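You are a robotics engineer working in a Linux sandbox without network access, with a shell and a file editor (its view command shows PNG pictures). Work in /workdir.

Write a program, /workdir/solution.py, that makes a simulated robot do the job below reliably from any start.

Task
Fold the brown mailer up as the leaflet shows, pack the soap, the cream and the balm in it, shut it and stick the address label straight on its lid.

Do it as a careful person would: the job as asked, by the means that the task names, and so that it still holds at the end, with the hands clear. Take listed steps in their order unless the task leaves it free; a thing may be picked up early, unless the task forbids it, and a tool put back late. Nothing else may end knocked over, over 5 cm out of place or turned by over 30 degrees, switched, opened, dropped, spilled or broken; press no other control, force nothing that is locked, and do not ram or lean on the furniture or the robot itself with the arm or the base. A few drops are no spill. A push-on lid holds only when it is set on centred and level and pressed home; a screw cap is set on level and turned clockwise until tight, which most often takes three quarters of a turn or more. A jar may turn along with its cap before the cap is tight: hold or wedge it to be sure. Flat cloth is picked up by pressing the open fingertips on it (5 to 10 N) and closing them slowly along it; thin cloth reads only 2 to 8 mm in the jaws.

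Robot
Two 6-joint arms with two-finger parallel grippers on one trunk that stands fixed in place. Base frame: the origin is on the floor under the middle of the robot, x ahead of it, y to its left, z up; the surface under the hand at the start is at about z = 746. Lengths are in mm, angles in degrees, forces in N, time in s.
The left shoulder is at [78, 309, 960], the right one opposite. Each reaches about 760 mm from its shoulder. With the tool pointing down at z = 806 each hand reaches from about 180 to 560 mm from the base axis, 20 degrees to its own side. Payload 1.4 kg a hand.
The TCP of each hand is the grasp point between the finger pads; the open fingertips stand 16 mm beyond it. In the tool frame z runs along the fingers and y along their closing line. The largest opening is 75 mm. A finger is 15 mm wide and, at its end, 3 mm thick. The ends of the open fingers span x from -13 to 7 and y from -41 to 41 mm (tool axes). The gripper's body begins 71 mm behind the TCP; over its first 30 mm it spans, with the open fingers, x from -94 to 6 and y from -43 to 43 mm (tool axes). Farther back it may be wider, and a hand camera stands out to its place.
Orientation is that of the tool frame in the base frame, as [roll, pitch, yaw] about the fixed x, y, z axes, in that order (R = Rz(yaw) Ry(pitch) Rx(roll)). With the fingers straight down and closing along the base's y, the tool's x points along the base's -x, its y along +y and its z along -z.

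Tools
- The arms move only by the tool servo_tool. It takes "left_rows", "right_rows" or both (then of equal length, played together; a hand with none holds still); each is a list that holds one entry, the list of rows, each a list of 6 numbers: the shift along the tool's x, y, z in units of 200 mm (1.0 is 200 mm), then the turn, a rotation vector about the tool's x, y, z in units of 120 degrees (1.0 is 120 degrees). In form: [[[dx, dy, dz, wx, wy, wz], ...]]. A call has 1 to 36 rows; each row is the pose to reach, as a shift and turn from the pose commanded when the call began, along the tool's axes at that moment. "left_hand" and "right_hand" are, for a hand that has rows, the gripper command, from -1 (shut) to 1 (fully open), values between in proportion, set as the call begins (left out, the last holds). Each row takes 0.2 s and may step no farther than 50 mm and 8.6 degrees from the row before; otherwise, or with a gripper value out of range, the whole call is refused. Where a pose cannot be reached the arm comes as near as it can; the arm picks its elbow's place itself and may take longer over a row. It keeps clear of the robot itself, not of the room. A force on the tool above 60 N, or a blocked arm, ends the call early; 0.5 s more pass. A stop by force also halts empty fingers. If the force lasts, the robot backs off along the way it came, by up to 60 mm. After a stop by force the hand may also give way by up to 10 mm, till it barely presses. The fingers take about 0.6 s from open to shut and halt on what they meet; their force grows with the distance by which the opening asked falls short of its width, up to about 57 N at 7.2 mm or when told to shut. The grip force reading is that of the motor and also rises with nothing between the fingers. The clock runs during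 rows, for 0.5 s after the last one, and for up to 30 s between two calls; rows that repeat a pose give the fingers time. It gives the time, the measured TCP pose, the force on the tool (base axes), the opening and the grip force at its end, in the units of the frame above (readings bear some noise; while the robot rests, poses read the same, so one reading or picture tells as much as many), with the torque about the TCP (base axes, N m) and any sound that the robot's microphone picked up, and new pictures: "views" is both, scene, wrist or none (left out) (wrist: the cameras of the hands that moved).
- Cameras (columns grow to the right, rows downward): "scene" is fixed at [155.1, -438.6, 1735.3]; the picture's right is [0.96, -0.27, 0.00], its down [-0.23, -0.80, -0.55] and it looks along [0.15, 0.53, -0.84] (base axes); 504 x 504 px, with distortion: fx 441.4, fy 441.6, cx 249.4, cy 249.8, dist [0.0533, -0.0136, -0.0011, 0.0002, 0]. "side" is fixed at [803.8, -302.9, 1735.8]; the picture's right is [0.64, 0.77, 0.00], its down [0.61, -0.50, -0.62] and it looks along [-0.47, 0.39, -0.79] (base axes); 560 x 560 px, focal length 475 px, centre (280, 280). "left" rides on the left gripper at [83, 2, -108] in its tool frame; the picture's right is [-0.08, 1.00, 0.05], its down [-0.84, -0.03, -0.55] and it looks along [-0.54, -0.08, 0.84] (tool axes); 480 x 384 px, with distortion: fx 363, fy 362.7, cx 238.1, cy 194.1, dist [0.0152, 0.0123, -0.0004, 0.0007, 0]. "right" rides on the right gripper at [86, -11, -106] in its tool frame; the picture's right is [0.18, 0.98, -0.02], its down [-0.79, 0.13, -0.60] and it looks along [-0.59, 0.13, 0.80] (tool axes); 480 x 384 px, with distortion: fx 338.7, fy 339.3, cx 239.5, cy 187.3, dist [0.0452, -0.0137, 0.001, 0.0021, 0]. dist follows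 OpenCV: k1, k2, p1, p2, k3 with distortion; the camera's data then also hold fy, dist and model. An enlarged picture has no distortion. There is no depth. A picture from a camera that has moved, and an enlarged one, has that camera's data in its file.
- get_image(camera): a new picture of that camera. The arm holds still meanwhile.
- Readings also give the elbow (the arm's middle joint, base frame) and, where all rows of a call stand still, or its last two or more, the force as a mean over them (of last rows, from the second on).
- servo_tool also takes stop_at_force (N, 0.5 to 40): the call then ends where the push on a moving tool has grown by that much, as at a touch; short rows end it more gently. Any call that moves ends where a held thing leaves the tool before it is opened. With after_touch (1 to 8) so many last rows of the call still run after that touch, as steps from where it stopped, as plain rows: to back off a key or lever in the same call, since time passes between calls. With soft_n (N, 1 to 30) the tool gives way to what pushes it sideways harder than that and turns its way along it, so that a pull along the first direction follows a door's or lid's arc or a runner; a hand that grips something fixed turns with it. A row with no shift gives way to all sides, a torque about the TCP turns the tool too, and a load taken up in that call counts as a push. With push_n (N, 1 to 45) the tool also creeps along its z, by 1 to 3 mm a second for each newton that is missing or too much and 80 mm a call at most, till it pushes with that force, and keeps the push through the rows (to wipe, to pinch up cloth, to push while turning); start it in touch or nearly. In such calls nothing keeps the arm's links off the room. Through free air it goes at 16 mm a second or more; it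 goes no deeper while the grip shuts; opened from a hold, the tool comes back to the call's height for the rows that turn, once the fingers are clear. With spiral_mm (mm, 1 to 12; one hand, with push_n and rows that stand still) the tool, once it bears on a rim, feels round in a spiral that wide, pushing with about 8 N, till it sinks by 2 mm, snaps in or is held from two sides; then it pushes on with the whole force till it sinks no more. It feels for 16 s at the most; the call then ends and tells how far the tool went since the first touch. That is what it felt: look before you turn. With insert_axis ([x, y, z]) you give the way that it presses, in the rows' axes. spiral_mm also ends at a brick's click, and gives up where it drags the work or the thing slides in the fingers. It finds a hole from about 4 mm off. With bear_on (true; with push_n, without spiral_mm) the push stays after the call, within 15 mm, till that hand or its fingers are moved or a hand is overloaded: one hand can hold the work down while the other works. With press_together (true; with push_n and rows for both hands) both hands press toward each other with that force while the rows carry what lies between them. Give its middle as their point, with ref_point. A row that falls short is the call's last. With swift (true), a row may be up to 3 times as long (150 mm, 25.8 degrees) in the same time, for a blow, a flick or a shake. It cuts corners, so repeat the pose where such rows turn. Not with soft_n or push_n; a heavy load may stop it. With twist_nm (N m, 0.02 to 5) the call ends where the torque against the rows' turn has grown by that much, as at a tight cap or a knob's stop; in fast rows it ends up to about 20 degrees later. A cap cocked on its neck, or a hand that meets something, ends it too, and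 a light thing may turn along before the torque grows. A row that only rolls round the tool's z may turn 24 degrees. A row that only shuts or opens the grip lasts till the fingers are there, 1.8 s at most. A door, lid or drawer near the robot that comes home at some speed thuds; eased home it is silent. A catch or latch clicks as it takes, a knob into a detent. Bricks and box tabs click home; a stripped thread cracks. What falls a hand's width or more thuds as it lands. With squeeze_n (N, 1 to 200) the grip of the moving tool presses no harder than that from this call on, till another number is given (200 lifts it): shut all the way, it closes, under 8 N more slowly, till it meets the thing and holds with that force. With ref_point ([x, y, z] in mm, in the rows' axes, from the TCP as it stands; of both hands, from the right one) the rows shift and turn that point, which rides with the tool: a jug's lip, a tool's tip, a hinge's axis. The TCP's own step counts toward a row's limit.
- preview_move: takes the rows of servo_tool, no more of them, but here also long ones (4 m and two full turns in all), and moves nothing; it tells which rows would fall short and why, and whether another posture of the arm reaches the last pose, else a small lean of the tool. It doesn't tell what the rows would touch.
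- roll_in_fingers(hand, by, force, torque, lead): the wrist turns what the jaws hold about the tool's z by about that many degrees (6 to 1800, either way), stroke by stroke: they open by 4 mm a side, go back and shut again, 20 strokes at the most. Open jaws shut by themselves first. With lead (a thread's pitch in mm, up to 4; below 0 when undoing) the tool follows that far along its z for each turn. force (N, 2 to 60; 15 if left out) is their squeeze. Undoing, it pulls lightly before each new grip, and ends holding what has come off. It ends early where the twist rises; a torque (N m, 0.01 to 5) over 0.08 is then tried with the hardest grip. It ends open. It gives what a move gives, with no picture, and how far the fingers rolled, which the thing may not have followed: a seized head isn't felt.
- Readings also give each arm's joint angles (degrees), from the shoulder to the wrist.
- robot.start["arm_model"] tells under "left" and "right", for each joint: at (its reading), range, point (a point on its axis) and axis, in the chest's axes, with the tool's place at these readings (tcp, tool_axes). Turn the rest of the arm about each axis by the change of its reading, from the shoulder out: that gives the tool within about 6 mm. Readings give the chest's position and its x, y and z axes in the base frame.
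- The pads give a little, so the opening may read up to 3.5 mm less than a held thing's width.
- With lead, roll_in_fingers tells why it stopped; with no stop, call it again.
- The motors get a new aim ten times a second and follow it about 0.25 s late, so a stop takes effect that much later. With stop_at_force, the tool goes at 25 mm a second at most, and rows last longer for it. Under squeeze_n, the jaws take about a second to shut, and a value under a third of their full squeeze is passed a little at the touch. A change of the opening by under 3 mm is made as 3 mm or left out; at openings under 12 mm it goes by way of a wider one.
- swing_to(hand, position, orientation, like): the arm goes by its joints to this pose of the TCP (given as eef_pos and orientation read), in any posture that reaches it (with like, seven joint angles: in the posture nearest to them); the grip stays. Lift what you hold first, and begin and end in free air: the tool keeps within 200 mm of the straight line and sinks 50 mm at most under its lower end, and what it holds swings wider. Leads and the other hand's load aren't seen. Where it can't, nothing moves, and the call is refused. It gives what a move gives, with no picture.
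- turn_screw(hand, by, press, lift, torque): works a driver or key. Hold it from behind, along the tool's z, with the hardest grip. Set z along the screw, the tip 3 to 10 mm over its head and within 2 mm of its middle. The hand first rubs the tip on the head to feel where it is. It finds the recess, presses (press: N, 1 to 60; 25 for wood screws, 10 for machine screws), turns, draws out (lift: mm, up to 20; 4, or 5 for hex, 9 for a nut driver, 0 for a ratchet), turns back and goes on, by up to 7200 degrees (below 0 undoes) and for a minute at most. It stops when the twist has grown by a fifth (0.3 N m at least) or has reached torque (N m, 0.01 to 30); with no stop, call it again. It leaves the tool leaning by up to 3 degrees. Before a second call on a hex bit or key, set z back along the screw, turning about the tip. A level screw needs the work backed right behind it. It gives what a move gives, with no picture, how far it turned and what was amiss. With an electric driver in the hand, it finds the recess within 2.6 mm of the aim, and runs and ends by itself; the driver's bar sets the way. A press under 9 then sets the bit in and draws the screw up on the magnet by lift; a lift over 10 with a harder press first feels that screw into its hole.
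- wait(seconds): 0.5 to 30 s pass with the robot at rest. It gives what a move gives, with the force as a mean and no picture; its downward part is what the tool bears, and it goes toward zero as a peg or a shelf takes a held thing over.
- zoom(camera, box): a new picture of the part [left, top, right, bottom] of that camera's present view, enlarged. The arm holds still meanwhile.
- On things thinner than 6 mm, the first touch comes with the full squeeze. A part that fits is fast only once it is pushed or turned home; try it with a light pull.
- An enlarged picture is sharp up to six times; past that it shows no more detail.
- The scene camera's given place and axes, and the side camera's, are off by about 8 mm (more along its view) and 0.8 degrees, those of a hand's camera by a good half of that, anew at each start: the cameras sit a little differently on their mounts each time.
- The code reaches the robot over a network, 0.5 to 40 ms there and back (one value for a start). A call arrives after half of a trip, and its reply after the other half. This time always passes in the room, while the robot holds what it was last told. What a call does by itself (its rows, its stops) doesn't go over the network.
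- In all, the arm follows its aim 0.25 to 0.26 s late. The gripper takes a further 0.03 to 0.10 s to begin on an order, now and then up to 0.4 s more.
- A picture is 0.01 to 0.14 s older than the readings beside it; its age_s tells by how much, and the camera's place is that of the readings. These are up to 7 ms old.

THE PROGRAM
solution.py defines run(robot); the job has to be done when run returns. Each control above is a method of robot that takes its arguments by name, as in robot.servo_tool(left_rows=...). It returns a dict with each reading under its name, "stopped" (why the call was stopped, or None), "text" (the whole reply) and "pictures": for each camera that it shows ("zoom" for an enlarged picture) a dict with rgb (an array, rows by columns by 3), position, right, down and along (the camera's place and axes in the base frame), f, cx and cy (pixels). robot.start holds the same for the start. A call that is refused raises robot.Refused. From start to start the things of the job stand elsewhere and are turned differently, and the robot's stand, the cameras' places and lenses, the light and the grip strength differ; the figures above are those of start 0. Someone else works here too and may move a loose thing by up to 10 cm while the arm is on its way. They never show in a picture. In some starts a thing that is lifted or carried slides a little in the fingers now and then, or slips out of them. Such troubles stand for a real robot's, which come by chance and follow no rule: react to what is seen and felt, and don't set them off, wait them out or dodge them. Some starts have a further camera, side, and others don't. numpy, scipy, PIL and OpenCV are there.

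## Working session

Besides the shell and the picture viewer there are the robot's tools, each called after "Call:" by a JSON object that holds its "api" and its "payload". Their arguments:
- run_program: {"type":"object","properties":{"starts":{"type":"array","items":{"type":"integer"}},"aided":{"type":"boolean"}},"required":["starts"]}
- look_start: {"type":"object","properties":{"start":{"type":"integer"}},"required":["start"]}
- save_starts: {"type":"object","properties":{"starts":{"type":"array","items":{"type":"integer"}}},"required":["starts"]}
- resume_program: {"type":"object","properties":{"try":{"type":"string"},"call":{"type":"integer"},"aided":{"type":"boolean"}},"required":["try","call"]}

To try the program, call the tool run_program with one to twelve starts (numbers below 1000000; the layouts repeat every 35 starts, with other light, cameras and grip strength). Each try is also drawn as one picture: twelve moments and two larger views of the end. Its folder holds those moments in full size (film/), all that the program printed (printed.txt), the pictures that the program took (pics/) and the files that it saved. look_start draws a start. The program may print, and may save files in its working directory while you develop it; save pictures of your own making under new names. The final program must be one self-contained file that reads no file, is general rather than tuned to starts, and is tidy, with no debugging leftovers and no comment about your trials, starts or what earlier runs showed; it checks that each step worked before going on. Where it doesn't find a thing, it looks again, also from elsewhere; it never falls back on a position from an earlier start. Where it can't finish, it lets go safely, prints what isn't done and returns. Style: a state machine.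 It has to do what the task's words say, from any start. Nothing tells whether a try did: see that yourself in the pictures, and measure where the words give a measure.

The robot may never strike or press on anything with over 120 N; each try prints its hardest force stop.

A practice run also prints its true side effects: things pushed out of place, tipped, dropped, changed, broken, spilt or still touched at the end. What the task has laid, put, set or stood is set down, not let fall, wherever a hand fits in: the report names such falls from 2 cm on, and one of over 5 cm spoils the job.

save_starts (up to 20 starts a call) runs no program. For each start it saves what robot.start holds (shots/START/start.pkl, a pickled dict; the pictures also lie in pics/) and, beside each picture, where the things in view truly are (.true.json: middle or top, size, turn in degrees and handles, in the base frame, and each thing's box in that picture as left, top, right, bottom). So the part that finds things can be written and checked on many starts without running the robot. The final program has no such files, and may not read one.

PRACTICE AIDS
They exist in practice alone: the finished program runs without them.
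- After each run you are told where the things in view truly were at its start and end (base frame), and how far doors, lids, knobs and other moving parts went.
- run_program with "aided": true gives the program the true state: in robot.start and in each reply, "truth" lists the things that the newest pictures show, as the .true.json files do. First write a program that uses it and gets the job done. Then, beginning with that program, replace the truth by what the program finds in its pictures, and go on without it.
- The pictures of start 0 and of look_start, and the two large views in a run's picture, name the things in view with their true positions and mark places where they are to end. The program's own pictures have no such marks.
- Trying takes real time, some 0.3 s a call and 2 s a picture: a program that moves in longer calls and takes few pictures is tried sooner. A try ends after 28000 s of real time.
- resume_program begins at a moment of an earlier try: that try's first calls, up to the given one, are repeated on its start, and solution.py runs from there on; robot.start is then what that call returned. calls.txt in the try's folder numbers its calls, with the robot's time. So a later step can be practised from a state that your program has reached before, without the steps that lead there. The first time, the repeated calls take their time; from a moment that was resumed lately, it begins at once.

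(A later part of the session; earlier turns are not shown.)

View /workdir/view/a.png

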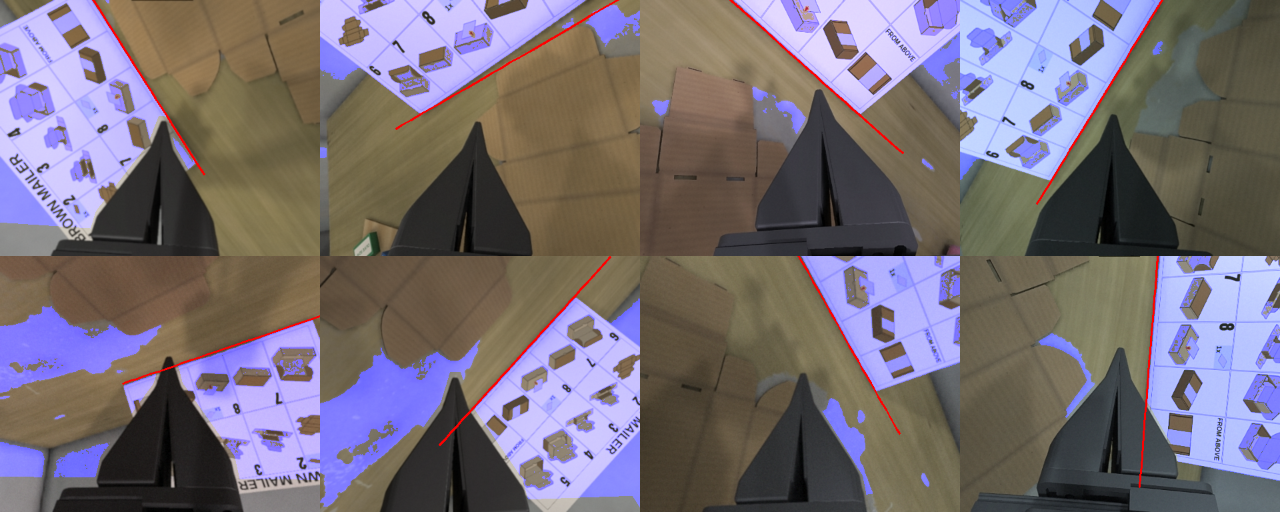

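```bash
cd /workdir && python3 - <<'E'
import sys; sys.path.insert(0,'/workdir/tools')
from ed import *
between('g_sight','def coloured(','def patches(','''def coloured(view, tint, name, brightness=0.25):
    """The pixels that have this thing's colour."""
    light, red, yellow = np.moveaxis(cv2.GaussianBlur(view.layers, (0, 0), 0.7) - tint, -1, 0)
    mask = {"soap": (red < -0.35) & (yellow > -0.18), "cream": (yellow < -0.42) & (red < -0.22), "balm": red > 0.13,
            "paper": (light > brightness) & (yellow < -0.1) & (np.abs(red + 0.16) < 0.1)}[name]
    return (mask & (view.free > 0.99)).astype(np.uint8)


''')
sub('g_sight','(hull @ ways).max(0) + 0.5','(hull @ ways).max(0) + 1.3')
sub('g_sight','def fit_carton(','''def white_patches(view, tint, link):
    """Outlines of white patches, the brightest first."""
    for brightness in (0.6, 0.42, 0.25, 0.1):
        yield from patches(cv2.morphologyEx(coloured(view, tint, "paper", brightness), cv2.MORPH_OPEN, np.ones((3, 3))), link)


def fit_carton(''')
sub('g_sight','''    paper = coloured(view, tint, "paper")
''','')
sub('g_sight','patches(cv2.morphologyEx(paper, cv2.MORPH_OPEN, np.ones((3, 3))), 3)','white_patches(view, tint, 3)')
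sub('g_sight','patches(cv2.morphologyEx(coloured(view, tint, "paper"), cv2.MORPH_OPEN, np.ones((5, 5))), 9)[:1]','white_patches(view, tint, 7)')
between('g_sight','    def views(self','    def find_cartons','''    def views(self, hand, spots):
        """Pictures of each (points, way toward the camera, distance) that the hand can look at."""
        for points, way, distance in spots:
            try:
                self.go(hand, self.lookout(hand, points, vec(*way), distance), 0)
            except Failure as trouble:
                note("no view:", trouble)  # TRACE
                continue
            yield self.rig.picture(hand)

    def beside(self, side):
        """Spots that cover the table on one side of the mailer."""
        x, y = self.place[:2, 3]
        return [(CORNERS * (110, 110, 0) + ((x + 420) / 2 + dx, 0.6 * y + SIGN[side] * dy, 20), (-0.15 - dx / 400, 0, 1), 440)
                for dx, dy in ((0, 390), (90, 330), (-80, 470), (80, 500), (-80, 300), (0, 560), (150, 420), (0, 220))]

    def around(self, block, distance):
        """Spots for a close look at a thing, and for wider ones in case it has been moved."""
        return [(corners(block) + (dx, dy, 0), (-0.15, -dy / 300, 1), k * distance)
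                for dx, dy, k in ((0, 0, 1), (0, 0, 1.6), (50, 60, 1.6), (-50, -60, 1.6))]

''')
sub('g_sight','''        spots = [((max(rear, 620) + dx, self.place[1, 3] / 2 + dy, 0), (-1, 0.3 * SIGN[hand], 1.3), 480)
                 for dx, dy in ((70, 0), (130, 0), (80, -120), (80, 120))]''','''        middle = vec(max(rear, 620), self.place[1, 3] / 2, 0)
        spots = [(middle + CORNERS * (50, 170, 0) + (dx, dy, 0), (-1, 0.3 * SIGN[hand], 1.3), 480)
                 for dx, dy in ((80, 0), (140, 0), (80, -120), (80, 120))]''')
sub('g_sight','''    def look(self, hand=None):
        true_look(self, hand)  # TRACE''','''    def look(self, hand=None, *panels):
        """Measure the mailer's place and folds. The free hand, if there is one, gets a good view of these panels."""
        rims = [apply(self.panel(n), np.pad(PANELS[n].outline, ((0, 0), (0, 1)))) for n in ("bottom", "front", *panels)]
        if hand:
            ways = [self.place[:3, :3] @ (x, SIGN[hand] * y, 1) for x, y in ((-0.5, 0.7), (-0.5, 0), (0.2, 0.7))]
            next(self.views(hand, [(np.vstack(rims), way, 330) for way in ways]), None)
        true_look(self, hand, panels)  # TRACE''')
between('f_moves','    def lookout(','    def panel(','''    def lookout(self, hand, points, way, distance):
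        """A pose from which the hand's camera sees the points clear of the fingers, from about this way and distance."""
        arm = self.arms[hand]
        eye = arm.eye()
        sight = eye[:3, :3] @ unit(vec(0, -0.2, 1))
        off = np.degrees(np.arccos(np.clip(-(LEANINGS @ sight) @ unit(way), -1, 1)))
        turns, off = LEANINGS[off < 50], off[off < 50]
        scales, middle = (1, 0.8, 1.3), (points.min(0) + points.max(0)) / 2
        poses = np.vstack([poses_at(middle, turns, eye[:3, 3] + k * distance * sight) for k in scales])
        q = arm.posture(poses)[0]
        cost = np.concatenate([(off / 20) ** 2 + 3 * abs(k - 1) for k in scales])
        cost += np.linalg.norm((q - arm.q) * LEVER, axis=1) / 500 + 1e3 * ((arm.chain.margin(q) < 6) | (q[:, 2] < 20))
        eyes, tip = poses @ eye, apply(inv(eye), TIP)
        x, y, z = np.moveaxis((points - eyes[:, None, :3, 3]) @ eyes[:, :3, :3], -1, 0)
        behind_fingers = np.abs(x / z - tip[0] / tip[2]) < 0.05 + 0.75 * (y / z - tip[1] / tip[2])
        cost += 6 * ((np.abs(x) > 0.62 * z) | (np.abs(y) > 0.49 * z) | behind_fingers).mean(1)
        for part in np.array_split(np.argsort(cost)[:600], 10):
            good = part[(self.room(hand, poses[part], arm.opening).min(-1) > 25) & (cost[part] < 1e3)]
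            if len(good):
                return poses[good[0]]
        raise Failure(f"the {hand} hand has no room to look")

''')
sub('j_pack','2 * carton.half[1], 8','2 * carton.half[1], 6')
sub('j_pack','        arm.load = []\n','        arm.load = []\n        self.packed.append(name)\n')
sub('m_label','            true_look(self)  # TRACE','            self.look("right", "lid")')
between('z_dev','def true_place(','def st(','''def true_place(job):
    t = thing('brown mailer')
    if t: return job.W @ placed(*t['centre'][:2], t['yaw'] + 90, job.z0)
def anchor(job):
    t = thing('brown mailer')
    if t: job.z0 = t['centre'][2] - 1.5; job.W = job.place @ inv(placed(*t['centre'][:2], t['yaw'] + 90, job.z0))
def check(job, name, block):
    t = thing(name)
    if t and hasattr(job, 'W'):
        P = job.W @ placed(*t['centre'][:2], t['yaw'] + 90 * ('label' in name), t['centre'][2])
        note('found', name, block.place[:2, 3], 'err', np.r_[(block.place - P)[:3, 3], wrap(heading_of(block.place) - heading_of(P), 180)], (2 * block.half - t['size'])[:2] * ('label' not in name))
    else: note('found', name, block.place[:3, 3], heading_of(block.place), 2 * block.half)
''')
between('z_dev','def true_obstacles(','def draw(','''def true_look(job, hand=None, panels=()):
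    seen = {}; first = DEV['calls'] + (not hand); t = None
    if hand: seen.update(true_angles()); t = thing('brown mailer')
    for c in (*job.rig.fixed, *HANDS):
        if c == hand: continue
        job.rig.picture(c) if c in HANDS else job.rig.close_up(c, apply(job.place, cut_edges(job.angles)[0] * 1.15))
        seen.update(true_angles()); t = thing('brown mailer') or t
    if t is None: return
    p = job.W @ placed(*t['centre'][:2], t['yaw'] + 90, job.z0)
    if t['tilt'] >= 3 and job.angles.get('back', 0) < 20: seen['bottom'] = t['tilt']; seen['front'] = seen.get('front', t['tilt']) - t['tilt']; p = p @ frame(p=(DEPTH * (1 - math.cos(math.radians(t['tilt']))), 0, 0))
    else: seen['bottom'] = 0
    DEV['log'][-1]['look'] = (dict(job.angles), seen, p, first, hand, panels)
    job.angles.update(seen); d = gap(job.place, p)
    if np.abs(d[:2]).max() > 1.4 or abs(d[5]) > 1.2:
        if job.grasp is not None: job.grasp = inv(p) @ job.place @ job.grasp
        job.place = p
    note('look', d[[0, 1, 5]], tr())
''')
sub('z_dev','W = lambda: placed(371, -33, 0) @ inv(placed(376, -38, -1))\n','')
sub('z_dev','120 if "MOCK" in globals() else 900','200 if "MOCK" in globals() else 1500'); sub('z_dev','ITIMER_REAL, 3600','ITIMER_REAL, 6000')
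sub('z_dev','def run(robot):','def run(robot):  # replaces the plain run')
E
cat > src/n_job.py <<'E'
from m_label import *  # DEV


# ---------------------------------------------------------------- the job

# Room (mm) that the flat blank should keep from each thing, and how much that matters.
ELBOW_ROOM = [("feeder", 14, 1.0), ("leaflet", 8, 1.0)] + [(n, *k) for n in CARTONS for k in ((60, 0.1), (115, 0.005))]


class Job(Labeller):
    """The state machine. Each state does a step, checks it and names the state that follows."""

    TRIES = 4

    def __init__(self, robot):
        super().__init__(robot)
        self.state, self.visits = ("survey",), Counter()
        self.nearest = 0.0

    def run(self):
        while self.state != ("done",) and self.visits[self.state] < self.TRIES:
            if enter(self): return  # TRACE
            self.visits[self.state] += 1
            try:
                self.state = getattr(self, "state_" + self.state[0])(*self.state[1:])
            except (Failure, self.rig.robot.Refused) as trouble:
                print(f"{' '.join(self.state)}: {trouble}")
                if failed(self, trouble): return  # TRACE
                self.let_go()
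        self.let_go()
        print("The mailer is packed, shut and labelled." if self.state == ("done",) else
              f"Not done: the step '{' '.join(self.state)}' and all that follows it.")

    def let_go(self):
        """Free both hands and draw them back."""
        for hand in sorted(HANDS, key=lambda h: h in self.holds):
            arm = self.arms[hand]
            arm.load = []
            for step in (lambda: self.release(hand), lambda: self.rig.grip(hand, max(arm.opening + 8, 26), squeeze_n=200),
                         lambda: self.park(hand)):
                try:
                    step()
                except (Failure, self.rig.robot.Refused) as trouble:
                    print(f"letting go: {trouble}")

    def crowding(self, spots, yaw):
        """How badly the flat blank would lack room at each of these spots."""
        rim = cut_edges({})[0][::3] @ rot(EZ, yaw).T + spots[:, None]
        return 0.3 * np.maximum(self.nearest - spots[:, 0], 0) ** 2 + sum(
            weight * np.maximum(room - box_distance(rim, *self.obstacles[name]).min(1), 0) ** 2
            for name, room, weight in ELBOW_ROOM)

    def folding_place(self):
        """Where the blank has room and the left hand can get under its lid: the farther left, the more it is turned."""
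        options = []
        for y in range(-150, 96, 5):
            spots, yaw = np.array([(x, y, 0) for x in range(370, 451, 5)]), np.clip(13 + 0.13 * y, 4, 24)
            cost = self.crowding(spots, yaw) + ((spots[:, 0] - 400) / 25) ** 2 + ((y + 70) / 30) ** 2
            options.append((cost.min(), *spots[cost.argmin(), :2], yaw))
        note("folding place", np.array(min(options)))  # TRACE
        return placed(*min(options)[1:])

    def way_to(self, goal):
        """Places that lead the flat blank to the goal past its neighbours."""
        count = steps_between(self.place, goal, 100, 16)
        offsets = plan_grid((-60, -60), (61, 61), 6, 0).reshape(-1, 3)
        places = [blend(self.place, goal, i / count) for i in range(1, count)]
        costs = [self.crowding(p[:3, 3] + offsets, heading_of(p)) + (offsets ** 2).sum(1) / 100 for p in places]
        return [shifted(p, offsets[cost.argmin()]) for p, cost in zip(places, costs)] + [goal]

    def box_place(self, room, yaw, low, high):
        """A place for the box with this room to the feeder, between these bounds of y."""
        return placed(max(390, self.nearest - 35), np.clip(corners(self.obstacles["feeder"])[:, 1].max() + room, low, high), yaw)

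    def state_survey(self):
        self.park(*HANDS)
        if not self.find_blank():
            raise Failure("the blank is not in sight")
        anchor(self)  # TRACE
        x, y = self.place[:2, 3]
        self.nearest = x - 28
        self.obstacles = {"right": Block(placed(400, y - 530, 0), vec(400, 300, 80)),
                          "left": Block(placed(400, y + 530, 0), vec(400, 300, 30)),
                          "leaflet": Block(placed(x + 400, y, 0), vec(110, 400, 230))}
        self.calibrate("right")
        self.find_label(self.beside("right"))
        self.park("right")
        self.calibrate("left")
        self.find_leaflet("left")
        self.find_cartons(CARTONS, self.beside("left"))
        del self.obstacles["left"]
        return "align",

    def state_align(self):
        goal = self.folding_place()
        for attempt in range(4):
            self.look("left", "left inner", "lid")
            if steps_between(self.place, goal, 7 + 3 * attempt, 2.5 + attempt / 2) == 1:
                return "tip",
            across = rot(EZ, -heading_of(blend(self.place, goal, 0.5)))[:, 1]
            self.slide({h: vec(10, 0, THICK) + 125 * s * across for h, s in SIGN.items()}, self.way_to(goal))
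            self.park("right")
        raise Failure("the blank does not slide to its place")

    def state_tip(self):
        self.tip_up()
        self.look("left", "lid", "left wing")
        return ("prop",) if self.angles["bottom"] > 8 else ("tip",)

    def state_prop(self):
        self.raise_back()
        self.look("right", "lid", "right inner")
        return ("back",) if self.angles["back"] > 30 else ("tip",)

    def state_back(self):
        self.hold_flap()
        self.set_back()
        self.look("left", "back", "left back ear", "left front ear")
        return ("front",) if self.angles["back"] > 80 else ("back",)

    def state_front(self):
        self.hold_flap()
        self.set_front()
        self.look("left", "back", "left back ear", "left front ear")
        return ("ear", "left", "back") if self.angles["front"] > 75 else ("front",)

    def state_ear(self, side, wall):
        self.hold_flap() if side == "left" else self.take_side("left")
        self.fold_ear(side, wall)
        self.look(side, "back", side + " front ear", side + " outer")
        if self.angles[f"{side} {wall} ear"] < 87:
            return "ear", side, wall
        return ("ear", side, "front") if wall == "back" else ("flap", side)

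    def state_flap(self, side):
        self.take_front("right", [{"back": 88}]) if side == "left" else self.take_side("left")
        if side == "left":
            self.square_back(side)
        self.look(side, "back", side + " inner")
        self.raise_flap(side)
        self.look(side, "back", side + " inner")
        return ("roll", side) if self.angles[side + " outer"] > 20 else ("flap", side)

    def state_roll(self, side):
        self.take_front("right") if side == "left" else self.take_side("left")
        self.roll_flap(side)
        self.release(other(side))
        self.park(other(side))
        if side == "right":
            return "turn",
        self.carry(side, self.box_place(340, 0, -60, min(self.place[1, 3] + 120, 150)))
        self.look("right", "back", "right back ear", "right front ear")
        return "ear", "right", "back"

    def state_turn(self):
        self.take_side("right")
        self.carry("right", self.box_place(210, 40, -30, 60))
        self.release("right")
        self.park("right")
        self.look("left", "back")
        return "pack", "cream"

    def state_pack(self, name):
        self.find_cartons([name], self.around(self.obstacles[name], 260) + self.beside("left"))
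        self.pack(name, THICK + (name == "soap") * 19)
        self.look("left", "back")
        rest = [n for n in CARTONS if n not in self.packed]
        return ("pack", rest[0]) if rest else ("face",)

    def state_face(self):
        self.take_side("right")
        self.carry("right", self.box_place(210, 0, -30, 60))
        self.look("left", "lid", "left wing")
        return "wing", "left"

    def state_wing(self, side):
        wing = side + " wing"
        self.take_side(other(side))
        if side in self.holds:
            self.release(side)
            self.look(side, "lid", wing)
        if self.angles.get(wing, 0) < 35:
            self.turn_wing(side)
            self.look(side, "lid", wing)
        if self.angles[wing] < 82:
            self.pinch_wing(side)
            self.look(side, "lid", wing, "tuck")
        if self.angles[wing] < 82:
            return "wing", side
        return ("wing", "right") if side == "left" else ("tuck",)

    def state_tuck(self):
        self.take_side("left")
        self.break_tuck("right")
        self.look("right", "lid", "tuck")
        return ("lid",) if self.angles["tuck"] > 28 else ("tuck",)

    def state_lid(self):
        self.take_side("left")
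        self.shut_lid("right")
        self.park("left")
        self.look("right", "lid")
        if self.angles["lid"] < 87:
            raise Failure("the lid has sprung open")
        return "label",

    def state_label(self):
        self.find_label(self.around(self.label, 230) + self.beside("right"))
        self.stick_label()
        self.look("right", "lid")
        note(lab(), lab("brown mailer"), tr("lid"))  # TRACE
        return "done",


def run(robot):
    Job(robot).run()
E
sed -i 's/^from collections import namedtuple/from collections import Counter, namedtuple/' src/a_kin.py
cat >> src/z_dev.py <<'E'
def enter(job):
    checkpoint(job, ' '.join(job.state))
    return job.state[:len(DEV.get('until', 'x'))] == DEV.get('until')
def failed(job, trouble):
    note('FAILURE', trouble, [f.name for f in traceback.extract_tb(trouble.__traceback__)[1:]]); DEV['fails'] = DEV.get('fails', 0) + 1
    if job.place is not None: shots(job, apply(job.place, (30, 0, 40)), 200)
    return DEV['fails'] > DEV.get('patience', 0)
E
cat > exp/job.py <<'E'
def main(robot):
    job=revive(Job,robot); job.run()
E
python3 - <<'E'
import sys; sys.path.insert(0,'/workdir/tools')
from ed import *
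between('/workdir/tools/mock.py',"g['MOCK']=True",None,'''g['MOCK']=True; g['Bench'].calibrate=lambda s,h:None
N=int(sys.argv[1]) if len(sys.argv)>1 else 0
import glob,json
T={t['name']:t for f in glob.glob(f'/workdir/shots/{N}/pics/*.true.json') for t in json.load(open(f))['things']}
P=lambda n,z,turn=0:g['placed'](*T[n]['centre'][:2],g['wrap'](T[n]['yaw']+turn),z)
def fb(s): s.place=P('brown mailer',0,90); return True
g['Bench'].find_blank=fb
g['fit_carton']=lambda v,t,n,*a:g['Block'](P(n,15),np.array(T[n]['size'])/2)
g['fit_label']=lambda v,t,z:g['Block'](P('address label',75,90) if z>70 else g['shifted'](g['DEV']['job'].place,(0,0,z)),g['LABEL'])
g['fit_leaflet']=lambda v,t,b:g['Block'](g['placed'](max(b+110,T['brown mailer']['centre'][0]+275,680)+100,0,0),np.array([100,300,220]))
g['run'](R(N)); print(open('notes.txt').read())
''')
sub('/workdir/tools/mock.py',"os.makedirs('/tmp/mock',exist_ok=True); os.chdir('/tmp/mock')","os.makedirs(D:='/tmp/mock/'+(sys.argv+['0'])[1],exist_ok=True); os.chdir(D)")
E
python3 tools/build.py exp/job.py && time python3 tools/mock.py 31 | grep -v " at \[\|plan\|choose" | cut -c1-250 | tail -50; cd tools; python3 t15.py | grep -v "cream\|balm"
```

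```text
[86 135s] == CHECKPOINT front TRUE 
[104 173s] == CHECKPOINT ear left back TRUE 
[113 186s] == CHECKPOINT ear left front TRUE 
[122 198s] == CHECKPOINT flap left TRUE 
[124 200s] search right 6 [[12.  12.  12.  12.   2.7 12.  12.  12.   2.4 12.  12.  12. ]
 [12.  12.  12.  12.  12.  12.  12.  12.  12.  12.  12.  12. ]]
[128 215s] search left 3 [[12.  12.  12.  12.  12.  12.  12.  12.  12.  12.  12.  12. ]
 [12.  12.  12.  12.  12.  12.  12.  12.   7.6 12.  12.  12. ]]
[149 243s] == CHECKPOINT roll left TRUE 
[155 254s] !! {'sound': 'click, click'}
[155 254s] click, click
[165 266s] == CHECKPOINT ear right back TRUE 
[174 279s] == CHECKPOINT ear right front TRUE 
[183 292s] == CHECKPOINT flap right TRUE 
[200 308s] == CHECKPOINT roll right TRUE 
[206 320s] !! {'sound': 'click, click'}
[206 320s] click, click
[210 325s] == CHECKPOINT turn TRUE 
[220 335s] == CHECKPOINT pack cream TRUE 
[222 339s] found cream [484. 358.  15.] 49.00 [104.  32.  19.]
[222 339s] found balm [420. 368.  15.] -140.00 [75. 23. 19.]
[222 339s] found soap [579. 367.  15.] -118.00 [78. 45. 18.]
[224 345s] 
[226 352s] 
[227 355s] 
[228 356s] !! {'sound': 'click, click'}
[229 358s] 
[234 361s] == CHECKPOINT pack balm TRUE 
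[236 366s] found balm [420. 368.  15.] -140.00 [75. 23. 19.]
[236 366s] found soap [579. 367.  15.] -118.00 [78. 45. 18.]
[238 374s] 
[240 381s] 
[241 384s] 
[242 385s] !! {'sound': 'click, click'}
[243 387s] 
[248 390s] == CHECKPOINT pack soap TRUE 
[250 393s] found soap [579. 367.  15.] -118.00 [78. 45. 18.]
[252 399s] 
[254 407s] 
[255 409s] 
[256 411s] !! {'sound': 'click, click'}
[257 412s] 
[262 415s] == CHECKPOINT face TRUE 
[271 426s] == CHECKPOINT wing left TRUE 
[295 460s] == CHECKPOINT wing right TRUE 
[318 488s] q[ 10  42  82  51  27 -69] margin 25 plate 247 table 92 mate 131 lid 1 boxes [37, 214, 84, 68]
[330 502s] == CHECKPOINT tuck TRUE 
[330 502s] FAILURE the right hand cannot reach its next pose ['state_tuck', 'break_tuck', 'go', 'play', 'rows']
[332 502s] wall 18 cpu 27

36 soap [ 0.5 -2.2 -0.2 -0.7 -0.9 -3.1] [ 0.2 -4.7 -0.2 -0.4 -1.3 -4. ] [ 0.9 -1.9 -0.2  0.2 -1.3 -2.8]
  leaflet (array([ 684. , -144.4,    0. ]), -14.0) 672.871780626065
36 address label [-3.3 -1.2 -0.3 -0.7  0.  -0. ] [-3.1 -0.3  0.5 -0.5  0.  -0. ] [-2.7 -0.7 -0.1 -0.7  0.  -0. ]
  leaflet (array([699.5, -31.2,   0. ]), -12.0) 672.871780626065
48 soap [-2.1  0.8  0.8 -0.3  1.1 -0.8] None None
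  leaflet (array([798.4, -86.3,   0. ]), 0.0) 688.1363948246812
48 address label [-0.2  1.   0.1  0.5  0.  -0. ] [-0.3  1.9  0.8  0.6  0.  -0. ] [ 0.9  1.8 -0.7  0.5  0.  -0. ]
  leaflet (array([801.3,   4.9,  -0. ]), 0.0) 688.1363948246812
57 soap None None None
  leaflet (array([737.4, 300.4,   0. ]), 6.000000000000001) 595.3618490073932
57 address label None None [ 4.6  0.9  2.3  0.7  0.  -0. ]
  leaflet (array([736.6, 254.6,   0. ]), 3.0000000000000004) 595.3618490073932
67 soap [ 2.3  1.2 -0.2  0.1 -1.8 -0.1] [ 1.9  0.7 -0.2  0.2 -2.2 -0.6] [ 1.6  0.9 -0.2  0.6 -1.1 -0.3]
  leaflet (array([880.5,  -6.8,   0. ]), 4.0) 720.4829905775264
67 address label [-3.2  1.6 -2.8  0.1  0.  -0. ] [-3.2  1.2 -2.2 -0.3  0.  -0. ] [-2.7  1.4 -2.8 -0.1  0.  -0. ]
  leaflet (array([859.5,  74.6,   0. ]), 4.0) 720.4829905775264
real	0m19.110s
user	0m26.590s
sys	0m0.602s
```

```bash
cd /workdir && python3 - <<'E'
import sys; sys.path.insert(0,'/workdir/tools')
from ed import *
sub('c_rig','def reading(','''def backed(t, distance):
    return t @ frame(p=(0, 0, -distance))


def reading(''')
import re,glob
for f in glob.glob('src/[e-n]_*.py'):
    s=open(f).read()
    s=re.sub(r'(self\.arms\[hand\]\.goal|at\(\*pick, \w+\)|\bpose|\bp) @ frame\(p=\(0, 0, -(\w+)\)\)',r'backed(\1, \2)',s); open(f,'w').write(s)
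sub('k_lid','''self.angles, 26 if k < 1 else THICK) for k in (0, 0.6, 1)],
''','''self.angles, 26 if k < 1 else THICK) for k in (0, 0.6, 1)]
            + [(lambda b, v, e: backed(at(b, v, now), 60), self.angles, 30)],
''')
sub('k_lid','''             for k in (0, 0.6, 1)], skip=[wing])''','''             for k in (0, 0.6, 1)] + [(lambda b, e: backed(self.on_wing(hand, b, now), 50), self.angles, 30)], skip=[wing])''')
sub('z_dev',"def note(*a):\n","def note(*a):\n    if not ''.join(map(str, a)).strip(): return\n")
sub('e_survey','len(corners), ends)','len(corners), ends.min(1), ends.argmin(1))')
E
grep -n "frame(p=(0, 0" src/*.py
cat > tools/mm <<'E'
#!/bin/sh
# mock several starts, show only trouble
cd /workdir; python3 tools/build.py exp/job.py
echo "$@" | tr ' ' '\n' | OMP_NUM_THREADS=1 xargs -P2 -I{} sh -c 'timeout 250 python3 tools/mock.py {} > /tmp/mm_{}.txt 2>&1'
for n in "$@"; do awk -v n=$n '/CHECKPOINT/{s=$5" "$6" "$7} /folding place/{fp=$0; sub(/.*place/,"",fp)} /FAILURE|Error|no view| q\[/{l=$0; sub(/^[^\]]*\] /,"",l); print "   ",s,":",l} END{print n,fp,"->",s}' /tmp/mm_$n.txt | sed 's/TRUE//; s/  */ /g' | cut -c1-190; done
E
chmod +x tools/mm; time tools/mm $(seq 0 34) | grep -v "wing .*lid [0-2] "
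```

```text
src/c_rig.py:40:    return t @ frame(p=(0, 0, -distance))
src/c_rig.py:53:        self.stand = frame(p=(0, 0, -table))
 roll left : q[ -7 6 155 -15 58 27] margin 20 plate -2 table 47 mate 199 bottom 38 boxes [9, 601, 304, 411, 149, 189, 182]
 roll left : FAILURE the left hand has no room for its move ['state_roll', 'roll_flap', 'choose']
0 [ 11.1 400. 30. 16.9] -> roll left 
 wing right : q[ -1 52 55 89 35 -92] margin -1 plate 283 table 142 mate 226 bottom 38 boxes [37, 145, 80, 82]
 wing right : FAILURE the right hand has no room for its move ['state_wing', 'turn_wing', 'choose']
1 [ 0.1 395. -65. 4.5] -> wing right 
 wing right : q[ -1 52 54 89 35 -92] margin -1 plate 283 table 142 mate 226 bottom 38 boxes [37, 263, 76, 113]
 wing right : FAILURE the right hand has no room for its move ['state_wing', 'turn_wing', 'choose']
2 [ 1.6 390. -100. 4. ] -> wing right 
 roll left : q[-19 -1 162 -11 56 22] margin 13 plate -18 table 47 mate 199 bottom 38 boxes [-17, 590, 326, 406, 203, 164, 264]
 roll left : FAILURE the left hand has no room for its move ['state_roll', 'roll_flap', 'choose']
3 [ 23.7 385. 75. 22.8] -> roll left 
 wing right : q[ -1 52 54 89 35 -92] margin -1 plate 283 table 142 mate 226 bottom 38 boxes [37, 148, 139, 71]
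 wing right : FAILURE the right hand has no room for its move ['state_wing', 'turn_wing', 'choose']
4 [ 1.7 425. -45. 7.1] -> wing right 
 wing right : q[ -1 52 54 89 35 -92] margin -1 plate 284 table 142 mate 226 bottom 38 boxes [37, 157, 137, 70]
 wing right : FAILURE the right hand has no room for its move ['state_wing', 'turn_wing', 'choose']
5 [ 1.3 425. -65. 4.5] -> wing right 
 wing right : q[ -1 52 54 89 35 -92] margin -1 plate 283 table 142 mate 226 bottom 38 boxes [37, 156, 138, 70]
 wing right : FAILURE the right hand has no room for its move ['state_wing', 'turn_wing', 'choose']
6 [ 0.6 420. -70. 4. ] -> wing right 
 wing right : q[ -1 52 54 89 35 -92] margin -1 plate 283 table 142 mate 226 bottom 38 boxes [37, 156, 67, 70]
 wing right : FAILURE the right hand has no room for its move ['state_wing', 'turn_wing', 'choose']
7 [ 0.7 380. -65. 4.5] -> wing right 
 wing right : q[ -1 52 54 89 35 -92] margin -1 plate 283 table 142 mate 226 bottom 38 boxes [37, 231, 71, 101]
 wing right : FAILURE the right hand has no room for its move ['state_wing', 'turn_wing', 'choose']
8 [ 0.6 385. -85. 4. ] -> wing right 
 wing right : q[ -1 52 54 89 35 -92] margin -1 plate 283 table 142 mate 226 bottom 38 boxes [37, 242, 67, 93]
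 wing right : FAILURE the right hand has no room for its move ['state_wing', 'turn_wing', 'choose']
9 [ 2.8 375. -100. 4. ] -> wing right 
 wing right : q[ -1 52 54 89 35 -92] margin -1 plate 283 table 142 mate 226 bottom 38 boxes [37, 110, 113, 70]
 wing right : FAILURE the right hand has no room for its move ['state_wing', 'turn_wing', 'choose']
10 [ 1.8 400. -30. 9.1] -> wing right 
 wing right : q[ -1 52 55 89 35 -92] margin -1 plate 283 table 142 mate 226 bottom 38 boxes [37, 113, 106, 82]
 wing right : FAILURE the right hand has no room for its move ['state_wing', 'turn_wing', 'choose']
11 [ 2.8 400. -20. 10.4] -> wing right 
 wing right : q[ -1 53 53 90 35 -92] margin -2 plate 286 table 142 mate 226 bottom 38 boxes [37, 206, 143, 73]
 wing right : FAILURE the right hand has no room for its move ['state_wing', 'turn_wing', 'choose']
12 [ 3. 430. -100. 4.] -> wing right 
 wing right : q[ -3 55 53 91 31 -95] margin -3 plate 285 table 125 mate 228 bottom 38 boxes [37, 191, 112, 53]
 wing right : FAILURE the right hand has no room for its move ['state_wing', 'turn_wing', 'choose']
13 [ 2. 435. -70. 4.] -> wing right 
 wing right : q[ -1 52 54 89 35 -92] margin -1 plate 283 table 142 mate 226 bottom 38 boxes [37, 225, 119, 97]
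 wing right : FAILURE the right hand has no room for its move ['state_wing', 'turn_wing', 'choose']
14 [ 0. 400. -75. 4.] -> wing right 
 wing right : q[ -3 61 42 96 31 -95] margin -8 plate 300 table 125 mate 228 bottom 38 boxes [37, 210, 146, 60]
 wing right : FAILURE the right hand has no room for its move ['state_wing', 'turn_wing', 'choose']
15 [ 4. 450. -70. 4.] -> wing right 
 wing right : q[ -1 52 54 89 35 -92] margin -1 plate 283 table 142 mate 226 bottom 38 boxes [37, 120, 67, 70]
 wing right : FAILURE the right hand has no room for its move ['state_wing', 'turn_wing', 'choose']
16 [ 2.9 380. -25. 9.8] -> wing right 
 wing right : q[ -3 57 49 92 31 -95] margin -4 plate 291 table 125 mate 228 bottom 38 boxes [37, 227, 121, 63]
 wing right : FAILURE the right hand has no room for its move ['state_wing', 'turn_wing', 'choose']
17 [ 3. 440. -90. 4.] -> wing right 
 wing right : q[ -3 55 53 91 31 -95] margin -3 plate 284 table 125 mate 228 bottom 38 boxes [37, 149, 137, 54]
 wing right : FAILURE the right hand has no room for its move ['state_wing', 'turn_wing', 'choose']
18 [ 1.7 430. -70. 4. ] -> wing right 
 wing right : q[ -1 52 54 89 35 -92] margin -1 plate 283 table 142 mate 226 bottom 38 boxes [37, 202, 67, 98]
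 wing right : FAILURE the right hand has no room for its move ['state_wing', 'turn_wing', 'choose']
19 [ 1.3 385. -90. 4. ] -> wing right 
 roll left : q[ -5 4 157 -15 59 28] margin 18 plate -14 table 47 mate 199 bottom 38 boxes [-3, 585, 298, 392, 137, 222, 284]
 roll left : FAILURE the left hand has no room for its move ['state_roll', 'roll_flap', 'choose']
20 [ 8.7 380. 15. 14.9] -> roll left 
 wing right : q[ -1 52 54 89 35 -92] margin -1 plate 283 table 142 mate 226 bottom 38 boxes [37, 183, 67, 97]
 wing right : FAILURE the right hand has no room for its move ['state_wing', 'turn_wing', 'choose']
21 [ 0.9 380. -85. 4. ] -> wing right 
 roll left : q[-10 1 160 -14 58 26] margin 15 plate -18 table 47 mate 199 bottom 38 boxes [-14, 597, 311, 413, 185, 171, 206]
 roll left : FAILURE the left hand has no room for its move ['state_roll', 'roll_flap', 'choose']
22 [ 14.1 380. 40. 18.2] -> roll left 
 wing right : q[ -3 59 46 94 31 -95] margin -6 plate 295 table 125 mate 228 bottom 38 boxes [37, 97, 144, 53]
 wing right : FAILURE the right hand has no room for its move ['state_wing', 'turn_wing', 'choose']
23 [ 7.2 445. -10. 11.7] -> wing right 
 wing right : q[ -1 52 54 89 35 -92] margin -1 plate 283 table 142 mate 226 bottom 38 boxes [37, 218, 67, 90]
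 wing right : FAILURE the right hand has no room for its move ['state_wing', 'turn_wing', 'choose']
24 [ 0.6 385. -70. 4. ] -> wing right 
 back : FAILURE the right hand has no room to hold the mailer ['state_back', 'hold_flap', 'hold']
25 [ 12.1 375. 30. 16.9] -> back 
 roll left : q[ -2 8 153 -15 59 29] margin 22 plate 5 table 47 mate 199 bottom 38 boxes [16, 601, 301, 413, 109, 228, 175]
 wing right : q[ -2 52 58 87 30 -93] margin 1 plate 278 table 125 mate 228 bottom 38 boxes [37, 87, 87, 53]
 wing right : FAILURE the right hand has no room for its move ['state_wing', 'turn_wing', 'choose']
26 [ 6.3 395. 5. 13.7] -> wing right 
 wing right : q[ -1 52 54 89 35 -92] margin -1 plate 283 table 142 mate 226 bottom 38 boxes [37, 184, 113, 71]
 wing right : FAILURE the right hand has no room for its move ['state_wing', 'turn_wing', 'choose']
27 [ 0. 400. -70. 4.] -> wing right 
 wing left : q[ -3 57 45 95 36 -94] margin -7 plate 294 table 142 mate 218 bottom 38 boxes [37, 596, 146, 370]
 wing left : FAILURE the left hand has no room for its move ['state_wing', 'turn_wing', 'choose']
28 [ 21. 435. 60. 20.8] -> wing left 
 wing right : q[ -1 52 54 89 35 -92] margin -1 plate 283 table 142 mate 226 bottom 38 boxes [37, 272, 110, 112]
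 wing right : FAILURE the right hand has no room for its move ['state_wing', 'turn_wing', 'choose']
29 [ 0. 400. -70. 4.] -> wing right 
 wing right : q[ -1 52 54 89 35 -92] margin -1 plate 283 table 142 mate 226 bottom 38 boxes [37, 117, 85, 71]
 wing right : FAILURE the right hand has no room for its move ['state_wing', 'turn_wing', 'choose']
30 [ 2.3 400. -25. 9.8] -> wing right 
 wing right : q[ -1 52 54 89 35 -92] margin -1 plate 283 table 142 mate 226 bottom 38 boxes [37, 179, 68, 76]
 wing right : FAILURE the right hand has no room for its move ['state_wing', 'turn_wing', 'choose']
31 [ 0.4 385. -70. 4. ] -> wing right 
 wing right : q[ -3 60 43 95 31 -95] margin -7 plate 299 table 125 mate 228 bottom 38 boxes [37, 202, 112, 56]
 wing right : FAILURE the right hand has no room for its move ['state_wing', 'turn_wing', 'choose']
32 [ 3.5 445. -70. 4. ] -> wing right 
 wing right : q[ -1 53 53 89 35 -92] margin -1 plate 285 table 142 mate 226 bottom 38 boxes [37, 122, 145, 70]
 wing right : FAILURE the right hand has no room for its move ['state_wing', 'turn_wing', 'choose']
33 [ 3.2 430. -30. 9.1] -> wing right 
 roll left : q[-10 5 156 -14 58 26] margin 19 plate -9 table 47 mate 199 bottom 38 boxes [2, 613, 319, 410, 103, 241, 169]
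 roll left : FAILURE the left hand has no room for its move ['state_roll', 'roll_flap', 'choose']
34 [ 14.7 400. 45. 18.9] -> roll left 
real	4m57.325s
user	9m21.049s
sys	0m19.679s
```

```bash
cd /workdir && python3 - <<'E'
import sys; sys.path.insert(0,'/workdir/tools')
from ed import *
sub('k_lid','''for k in (0, 0.6, 1)]
            + [(lambda b, v, e: backed(at(b, v, now), 60), self.angles, 30)],
''','''for k in (0, 0.6, 1)],
''')
sub('k_lid',''' + [(lambda b, e: backed(self.on_wing(hand, b, now), 50), self.angles, 30)]''','')
sub('c_rig','''    def rows(self''','''    def relaxed(self, pose, margin):
        """The pose, turned about the fingertips as far as it takes to keep the joints off their ends."""
        for _ in range(8):
            q = self.joints(pose)
            if self.chain.margin(q) >= margin:
                break
            inside = np.clip(q, self.chain.low + margin + 1, self.chain.high - margin - 1)
            pose = tip_pose(apply(pose, TIP), self.true_pose(q + 0.6 * (inside - q), 0.0)[:3, :3])
        return pose

    def rows(self''')
sub('c_rig','''            if self.chain.margin(q) < -3:
                raise''','''            if -25 < self.chain.margin(q) < 1:
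                q = self.joints(self.relaxed(pose, 1), self.way[0])
            if self.chain.margin(q) < -3:
                raise''')
sub('e_survey','''        path = self.route(hand, target, max''','''        target = self.arms[hand].relaxed(target, 2)
        path = self.route(hand, target, max''')
sub('n_job','max(390, self.nearest - 35)','max(385, self.nearest - 45)')
sub('n_job','self.box_place(210, 0, -30, 60)','self.box_place(175, 0, -40, 60)')
sub('n_job','''            self.release(side)
            self.look(side, "lid", wing)''','''            self.release(side)
            self.park(side)
            self.carry("left", self.box_place(210, 0, 25, 60))
            self.look(side, "lid", wing)''')
sub('n_job','''        self.roll_flap(side)
''','''        if heading_of(self.place) > 8:
            self.carry(other(side), placed(max(self.place[0, 3], 405), self.place[1, 3] + 15, 0))
            self.look(side, "back", side + " inner")
        self.roll_flap(side)
''')
E
tools/mm 0 3 25 28 31 15 | grep -v "wing .*lid [0-2] "; grep -B3 FAIL /tmp/mm_25.txt | cut -c1-150
```

```text
 lid : q[ 37 68 -90 -145 80 -54] margin -92 plate 169 table 162 mate 118 bottom 38 boxes [37, 124, 136, 189]
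 lid : FAILURE the right hand has no room for its move ['state_lid', 'shut_lid', 'choose']
0 [ 11.1 400. 30. 16.9] -> lid 
 lid : q[ 39 68 -90 -146 79 -52] margin -92 plate 168 table 162 mate 118 bottom 38 boxes [37, 95, 128, 221]
 lid : FAILURE the right hand has no room for its move ['state_lid', 'shut_lid', 'choose']
3 [ 23.7 385. 75. 22.8] -> lid 
 back : FAILURE the right hand has no room to hold the mailer ['state_back', 'hold_flap', 'hold']
25 [ 12.1 375. 30. 16.9] -> back 
 lid : q[ 38 68 -90 -146 80 -53] margin -92 plate 168 table 162 mate 118 bottom 38 boxes [37, 119, 185, 241]
 lid : FAILURE the right hand has no room for its move ['state_lid', 'shut_lid', 'choose']
28 [ 21. 435. 60. 20.8] -> lid 
 lid : q[ 37 68 -90 -145 80 -54] margin -92 plate 169 table 162 mate 118 bottom 38 boxes [37, 222, 127, 241]
 lid : FAILURE the right hand has no room for its move ['state_lid', 'shut_lid', 'choose']
31 [ 0.4 385. -70. 4. ] -> lid 
 lid : q[ 36 68 -90 -145 80 -55] margin -92 plate 168 table 162 mate 118 bottom 38 boxes [37, 259, 183, 307]
 lid : FAILURE the right hand has no room for its move ['state_lid', 'shut_lid', 'choose']
15 [ 4. 450. -70. 4.] -> lid 
[63 103s] let go l at [129.1  78.   60.9] err [0. 0. 0.] F [0.3 1.  0.5] w 2 TRUE 
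[68 105s] == CHECKPOINT back TRUE 
[68 105s] hold right -0/10/180 1.32
[68 105s] FAILURE the right hand has no room to hold the mailer ['state_back', 'hold_flap', 'hold']
```

```bash
cd /workdir && grep -A12 "CHECKPOINT tuck" /tmp/mm_31.txt | grep -v " at \[" | cut -c1-170; cd tools; cat > t14.py <<'E'
from scan import *
for y in (-30,0,25,60):
  for x in (385,405):
    for tuck in (35,44,52):
        job=fresh(); job.place=placed(x,y,0); job.angles={**TRAY,'left wing':88,'right wing':88,'tuck':tuck}; job.holds['left']='side'; DEV['notes'].clear()
        def stop(*a,**k): raise Failure('x')
        job.go=stop
        try: job.shut_lid('right')
        except Failure: pass
        print(x,y,tuck,*[n[8:110] for n in DEV['notes']])
E
python3 t14.py
```

```text
[332 513s] == CHECKPOINT tuck TRUE 
[332 513s] choose right (55, 35, 85) [0. 0. 0.]
[344 532s] == CHECKPOINT lid TRUE 
[344 532s] choose right (0,) [10.9  0. ]
[344 532s] q[  37   68  -90 -145   80  -54] margin -92 plate 169 table 162 mate 118 bottom 38 boxes [37, 222, 127, 241]
[344 532s] FAILURE the right hand has no room for its move ['state_lid', 'shut_lid', 'choose']
[346 532s] wall 19 cpu 19

385 -30 35 hoose right (35,) [0.1 0. ]
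385 -30 44 hoose right (35,) [0. 0.]
385 -30 52 hoose right (35,) [0. 0.]
405 -30 35 hoose right (40,) [0. 0.]
405 -30 44 hoose right (40,) [0. 0.]
405 -30 52 hoose right (35,) [0.1 0. ]
385 0 35 hoose right (35,) [0.1 0. ]
385 0 44 hoose right (35,) [0. 0.]
385 0 52 hoose right (35,) [0. 0.]
405 0 35 choose right (40,) [0. 0.]
405 0 44 choose right (40,) [0. 0.]
405 0 52 choose right (35,) [0.1 0. ]
385 25 35 choose right (40,) [0. 0.]
385 25 44 choose right (35,) [0. 0.]
385 25 52 choose right (35,) [0. 0.]
405 25 35 choose right (40,) [0.1 0. ]
405 25 44 choose right (40,) [0. 0.]
405 25 52 choose right (40,) [0. 0.]
385 60 35 choose right (40,) [0. 0.]
385 60 44 choose right (40,) [0. 0.]
385 60 52 choose right (35,) [0. 0.]
405 60 35 choose right (45,) [0. 0.]
405 60 44 choose right (40,) [0.1 0. ]
405 60 52 choose right (40,) [0. 0.]
```

```bash
cd /workdir && python3 - <<'E'
import sys; sys.path.insert(0,'/workdir/tools')
from ed import *
sub('h_walls','if wall == "back" else upright','if ear == "left back ear" else upright')
sub('f_moves','''        if strain[cost.argmin()] >= 1.3:''','''        if strain[cost.argmin()] >= 0.9: note(why(self, hand, pose, self.shape((shapes or [{}])[-1]), opening)); "MOCK" in globals() and draw(self, {hand: pose}, self.shape((shapes or [{}])[-1]), {hand: opening})  # TRACE
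        if strain[cost.argmin()] >= 1.3:''')
E
tools/mm 31 25 | grep -v "wing .*lid [0-2] "; grep -h "hold right" /tmp/mm_*.txt | awk '$NF>0.6{printf "%s %s; ",$(NF-1),$NF}'
```

```text
 back : q[ 5 48 88 53 88 11] margin 35 plate 137 table 19 mate 221 right back ear 2 boxes [37, 197, 99, 2, 510, 535, 536]
31 [ 0.4 385. -70. 4. ] -> label 
 back : q[21 61 63 66 89 4] margin 22 plate 170 table 19 mate 204 right back ear -3 boxes [37, 124, 73, -3, 581, 651, 493]
 back : FAILURE the right hand has no room to hold the mailer ['state_back', 'hold_flap', 'hold']
25 [ 12.1 375. 30. 16.9] -> back 
140/10/140 1.14; -20/20/160 0.89; -130/30/50 0.85; -20/10/160 0.74; -10/10/170 1.11; -10/10/170 1.10; -10/10/170 1.04; -0/10/180 1.32; -10/10/170 1.26; -180/0/160 1.13; -20/20/160 0.69; -10/10/170 1.04; -110/30/-110 1.14; -10/10/170 1.22; -110/30/-110 1.14; 140/10/140 1.14; -110/30/-110 1.14; 
```

View /workdir/view/d.png

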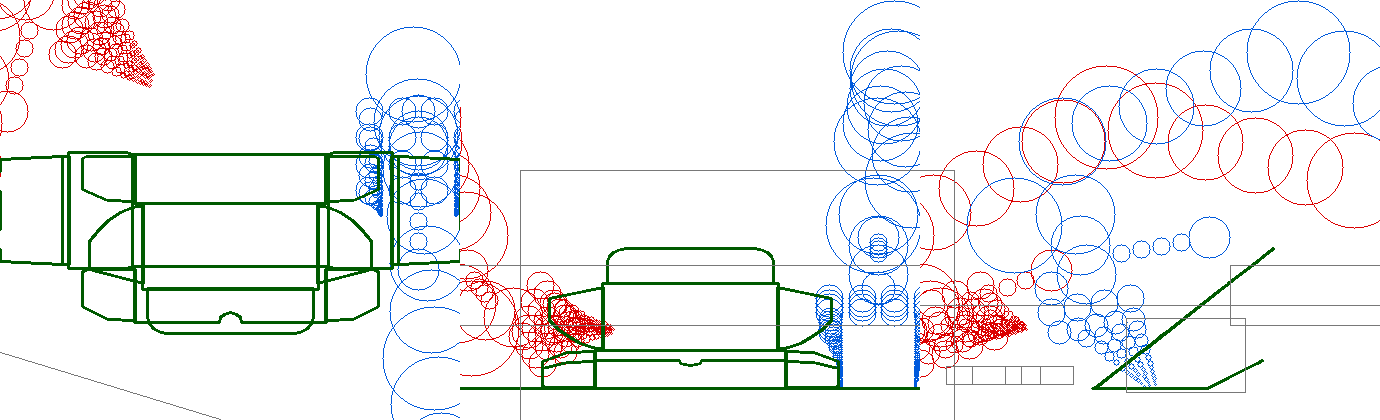

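```bash
cd /workdir && python3 - <<'E'
import sys; sys.path.insert(0,'/workdir/tools')
from ed import *
between('f_moves','    def hold(','        pose = poses[cost.argmin()]','''    def hold(self, hand, u, spots, force, shapes=(), opening=0.0):
        """Press the mailer on the table at one of these spots across it, clear of the shapes that it is to take.

        Open fingers keep it from turning.
        """
        on_flap = abs(spots[0]) > WIDTH
        if on_flap:
            self.angles.update({f"{hand} {part}": 0.0 for part in ("outer", "top", "inner")})
        turns = self.place[:3, :3] @ (STANCES if opening else LEANINGS[LEANINGS[:, 2, 2] < -0.7])
        poses = np.vstack([Stop(apply(self.place, (u, v, THICK)), EZ, self.angles).poses(turns) for v in spots])
        strain = np.max([self.strain(hand, poses, self.shape(a), opening, (), False, -force * EZ)
                         for a in shapes or [{}]], 0)
        centres, radii, _ = body_spheres(self.arms[hand], poses, opening)
        across = (radii - SIGN[hand] * apply(inv(self.place), centres)[..., 1]).max(1)
        cost = 3 * strain ** 2 + across / 60 + 2 * (1 + poses[:, 2, 2])
''')
sub('f_moves','"flap" if abs(v) > WIDTH else','"flap" if on_flap else')
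sub('f_moves','on_flap','outboard',0)
sub('h_walls','-2, -45, 24','-2, [-45], 24'); sub('h_walls','-88, -45, 18','-88, [-45], 18'); sub('h_walls','-15, 25, 26','-15, [25], 26')
sub('h_walls','0, -188, 36','0, [-188], 36')
sub('n_job','("feeder", 14, 1.0), ','("feeder", 14, 1.0), ("feeder", 48, 0.03), ')
E
tools/mm 31 25 0 3 10 34 | grep -v "wing .*lid [0-2] "; for n in 31 25 0 3 10 34; do grep "hold right" /tmp/mm_$n.txt | tail -1; done; tail -5 /tmp/mm_31.txt | cut -c1-200
```

```text
31 [ 0.6 385. -55. 5.8] -> label 
25 [ 20.5 375. 60. 20.8] -> label 
 label : FAILURE there is no free way for the right hand ['state_label', 'stick_label', 'park', 'route']
0 [ 18.1 395. 55. 20.1] -> label 
3 [ 35.3 385. 95. 24. ] -> label 
10 [ 10.1 395. 10. 14.3] -> label 
34 [ 23.6 385. 70. 22.1] -> label 
[66 99s] hold right -20/20/160 0.69
[67 105s] hold right -30/10/150 0.39
[67 107s] hold right -60/20/120 0.16
[66 105s] hold right -50/10/130 0.39
[70 106s] hold right -30/10/150 0.75
[69 104s] hold right -40/10/140 0.21
[429 643s]   TRUE 
[430 644s] !! {'sound': 'click, click'}
[432 646s] !! {'sound': 'click, click'}
[433 649s] wall 21 cpu 21
```

```bash
cd /workdir && df -h . | tail -1; du -sh runs; free -g | head -2
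python3 tools/build.py exp/job.py
```

```text
/dev/vda        252G  2.6G   79G   4% /
852M	runs
               total        used        free      shared  buff/cache   available
Mem:               3           0           3           0           0           3
```

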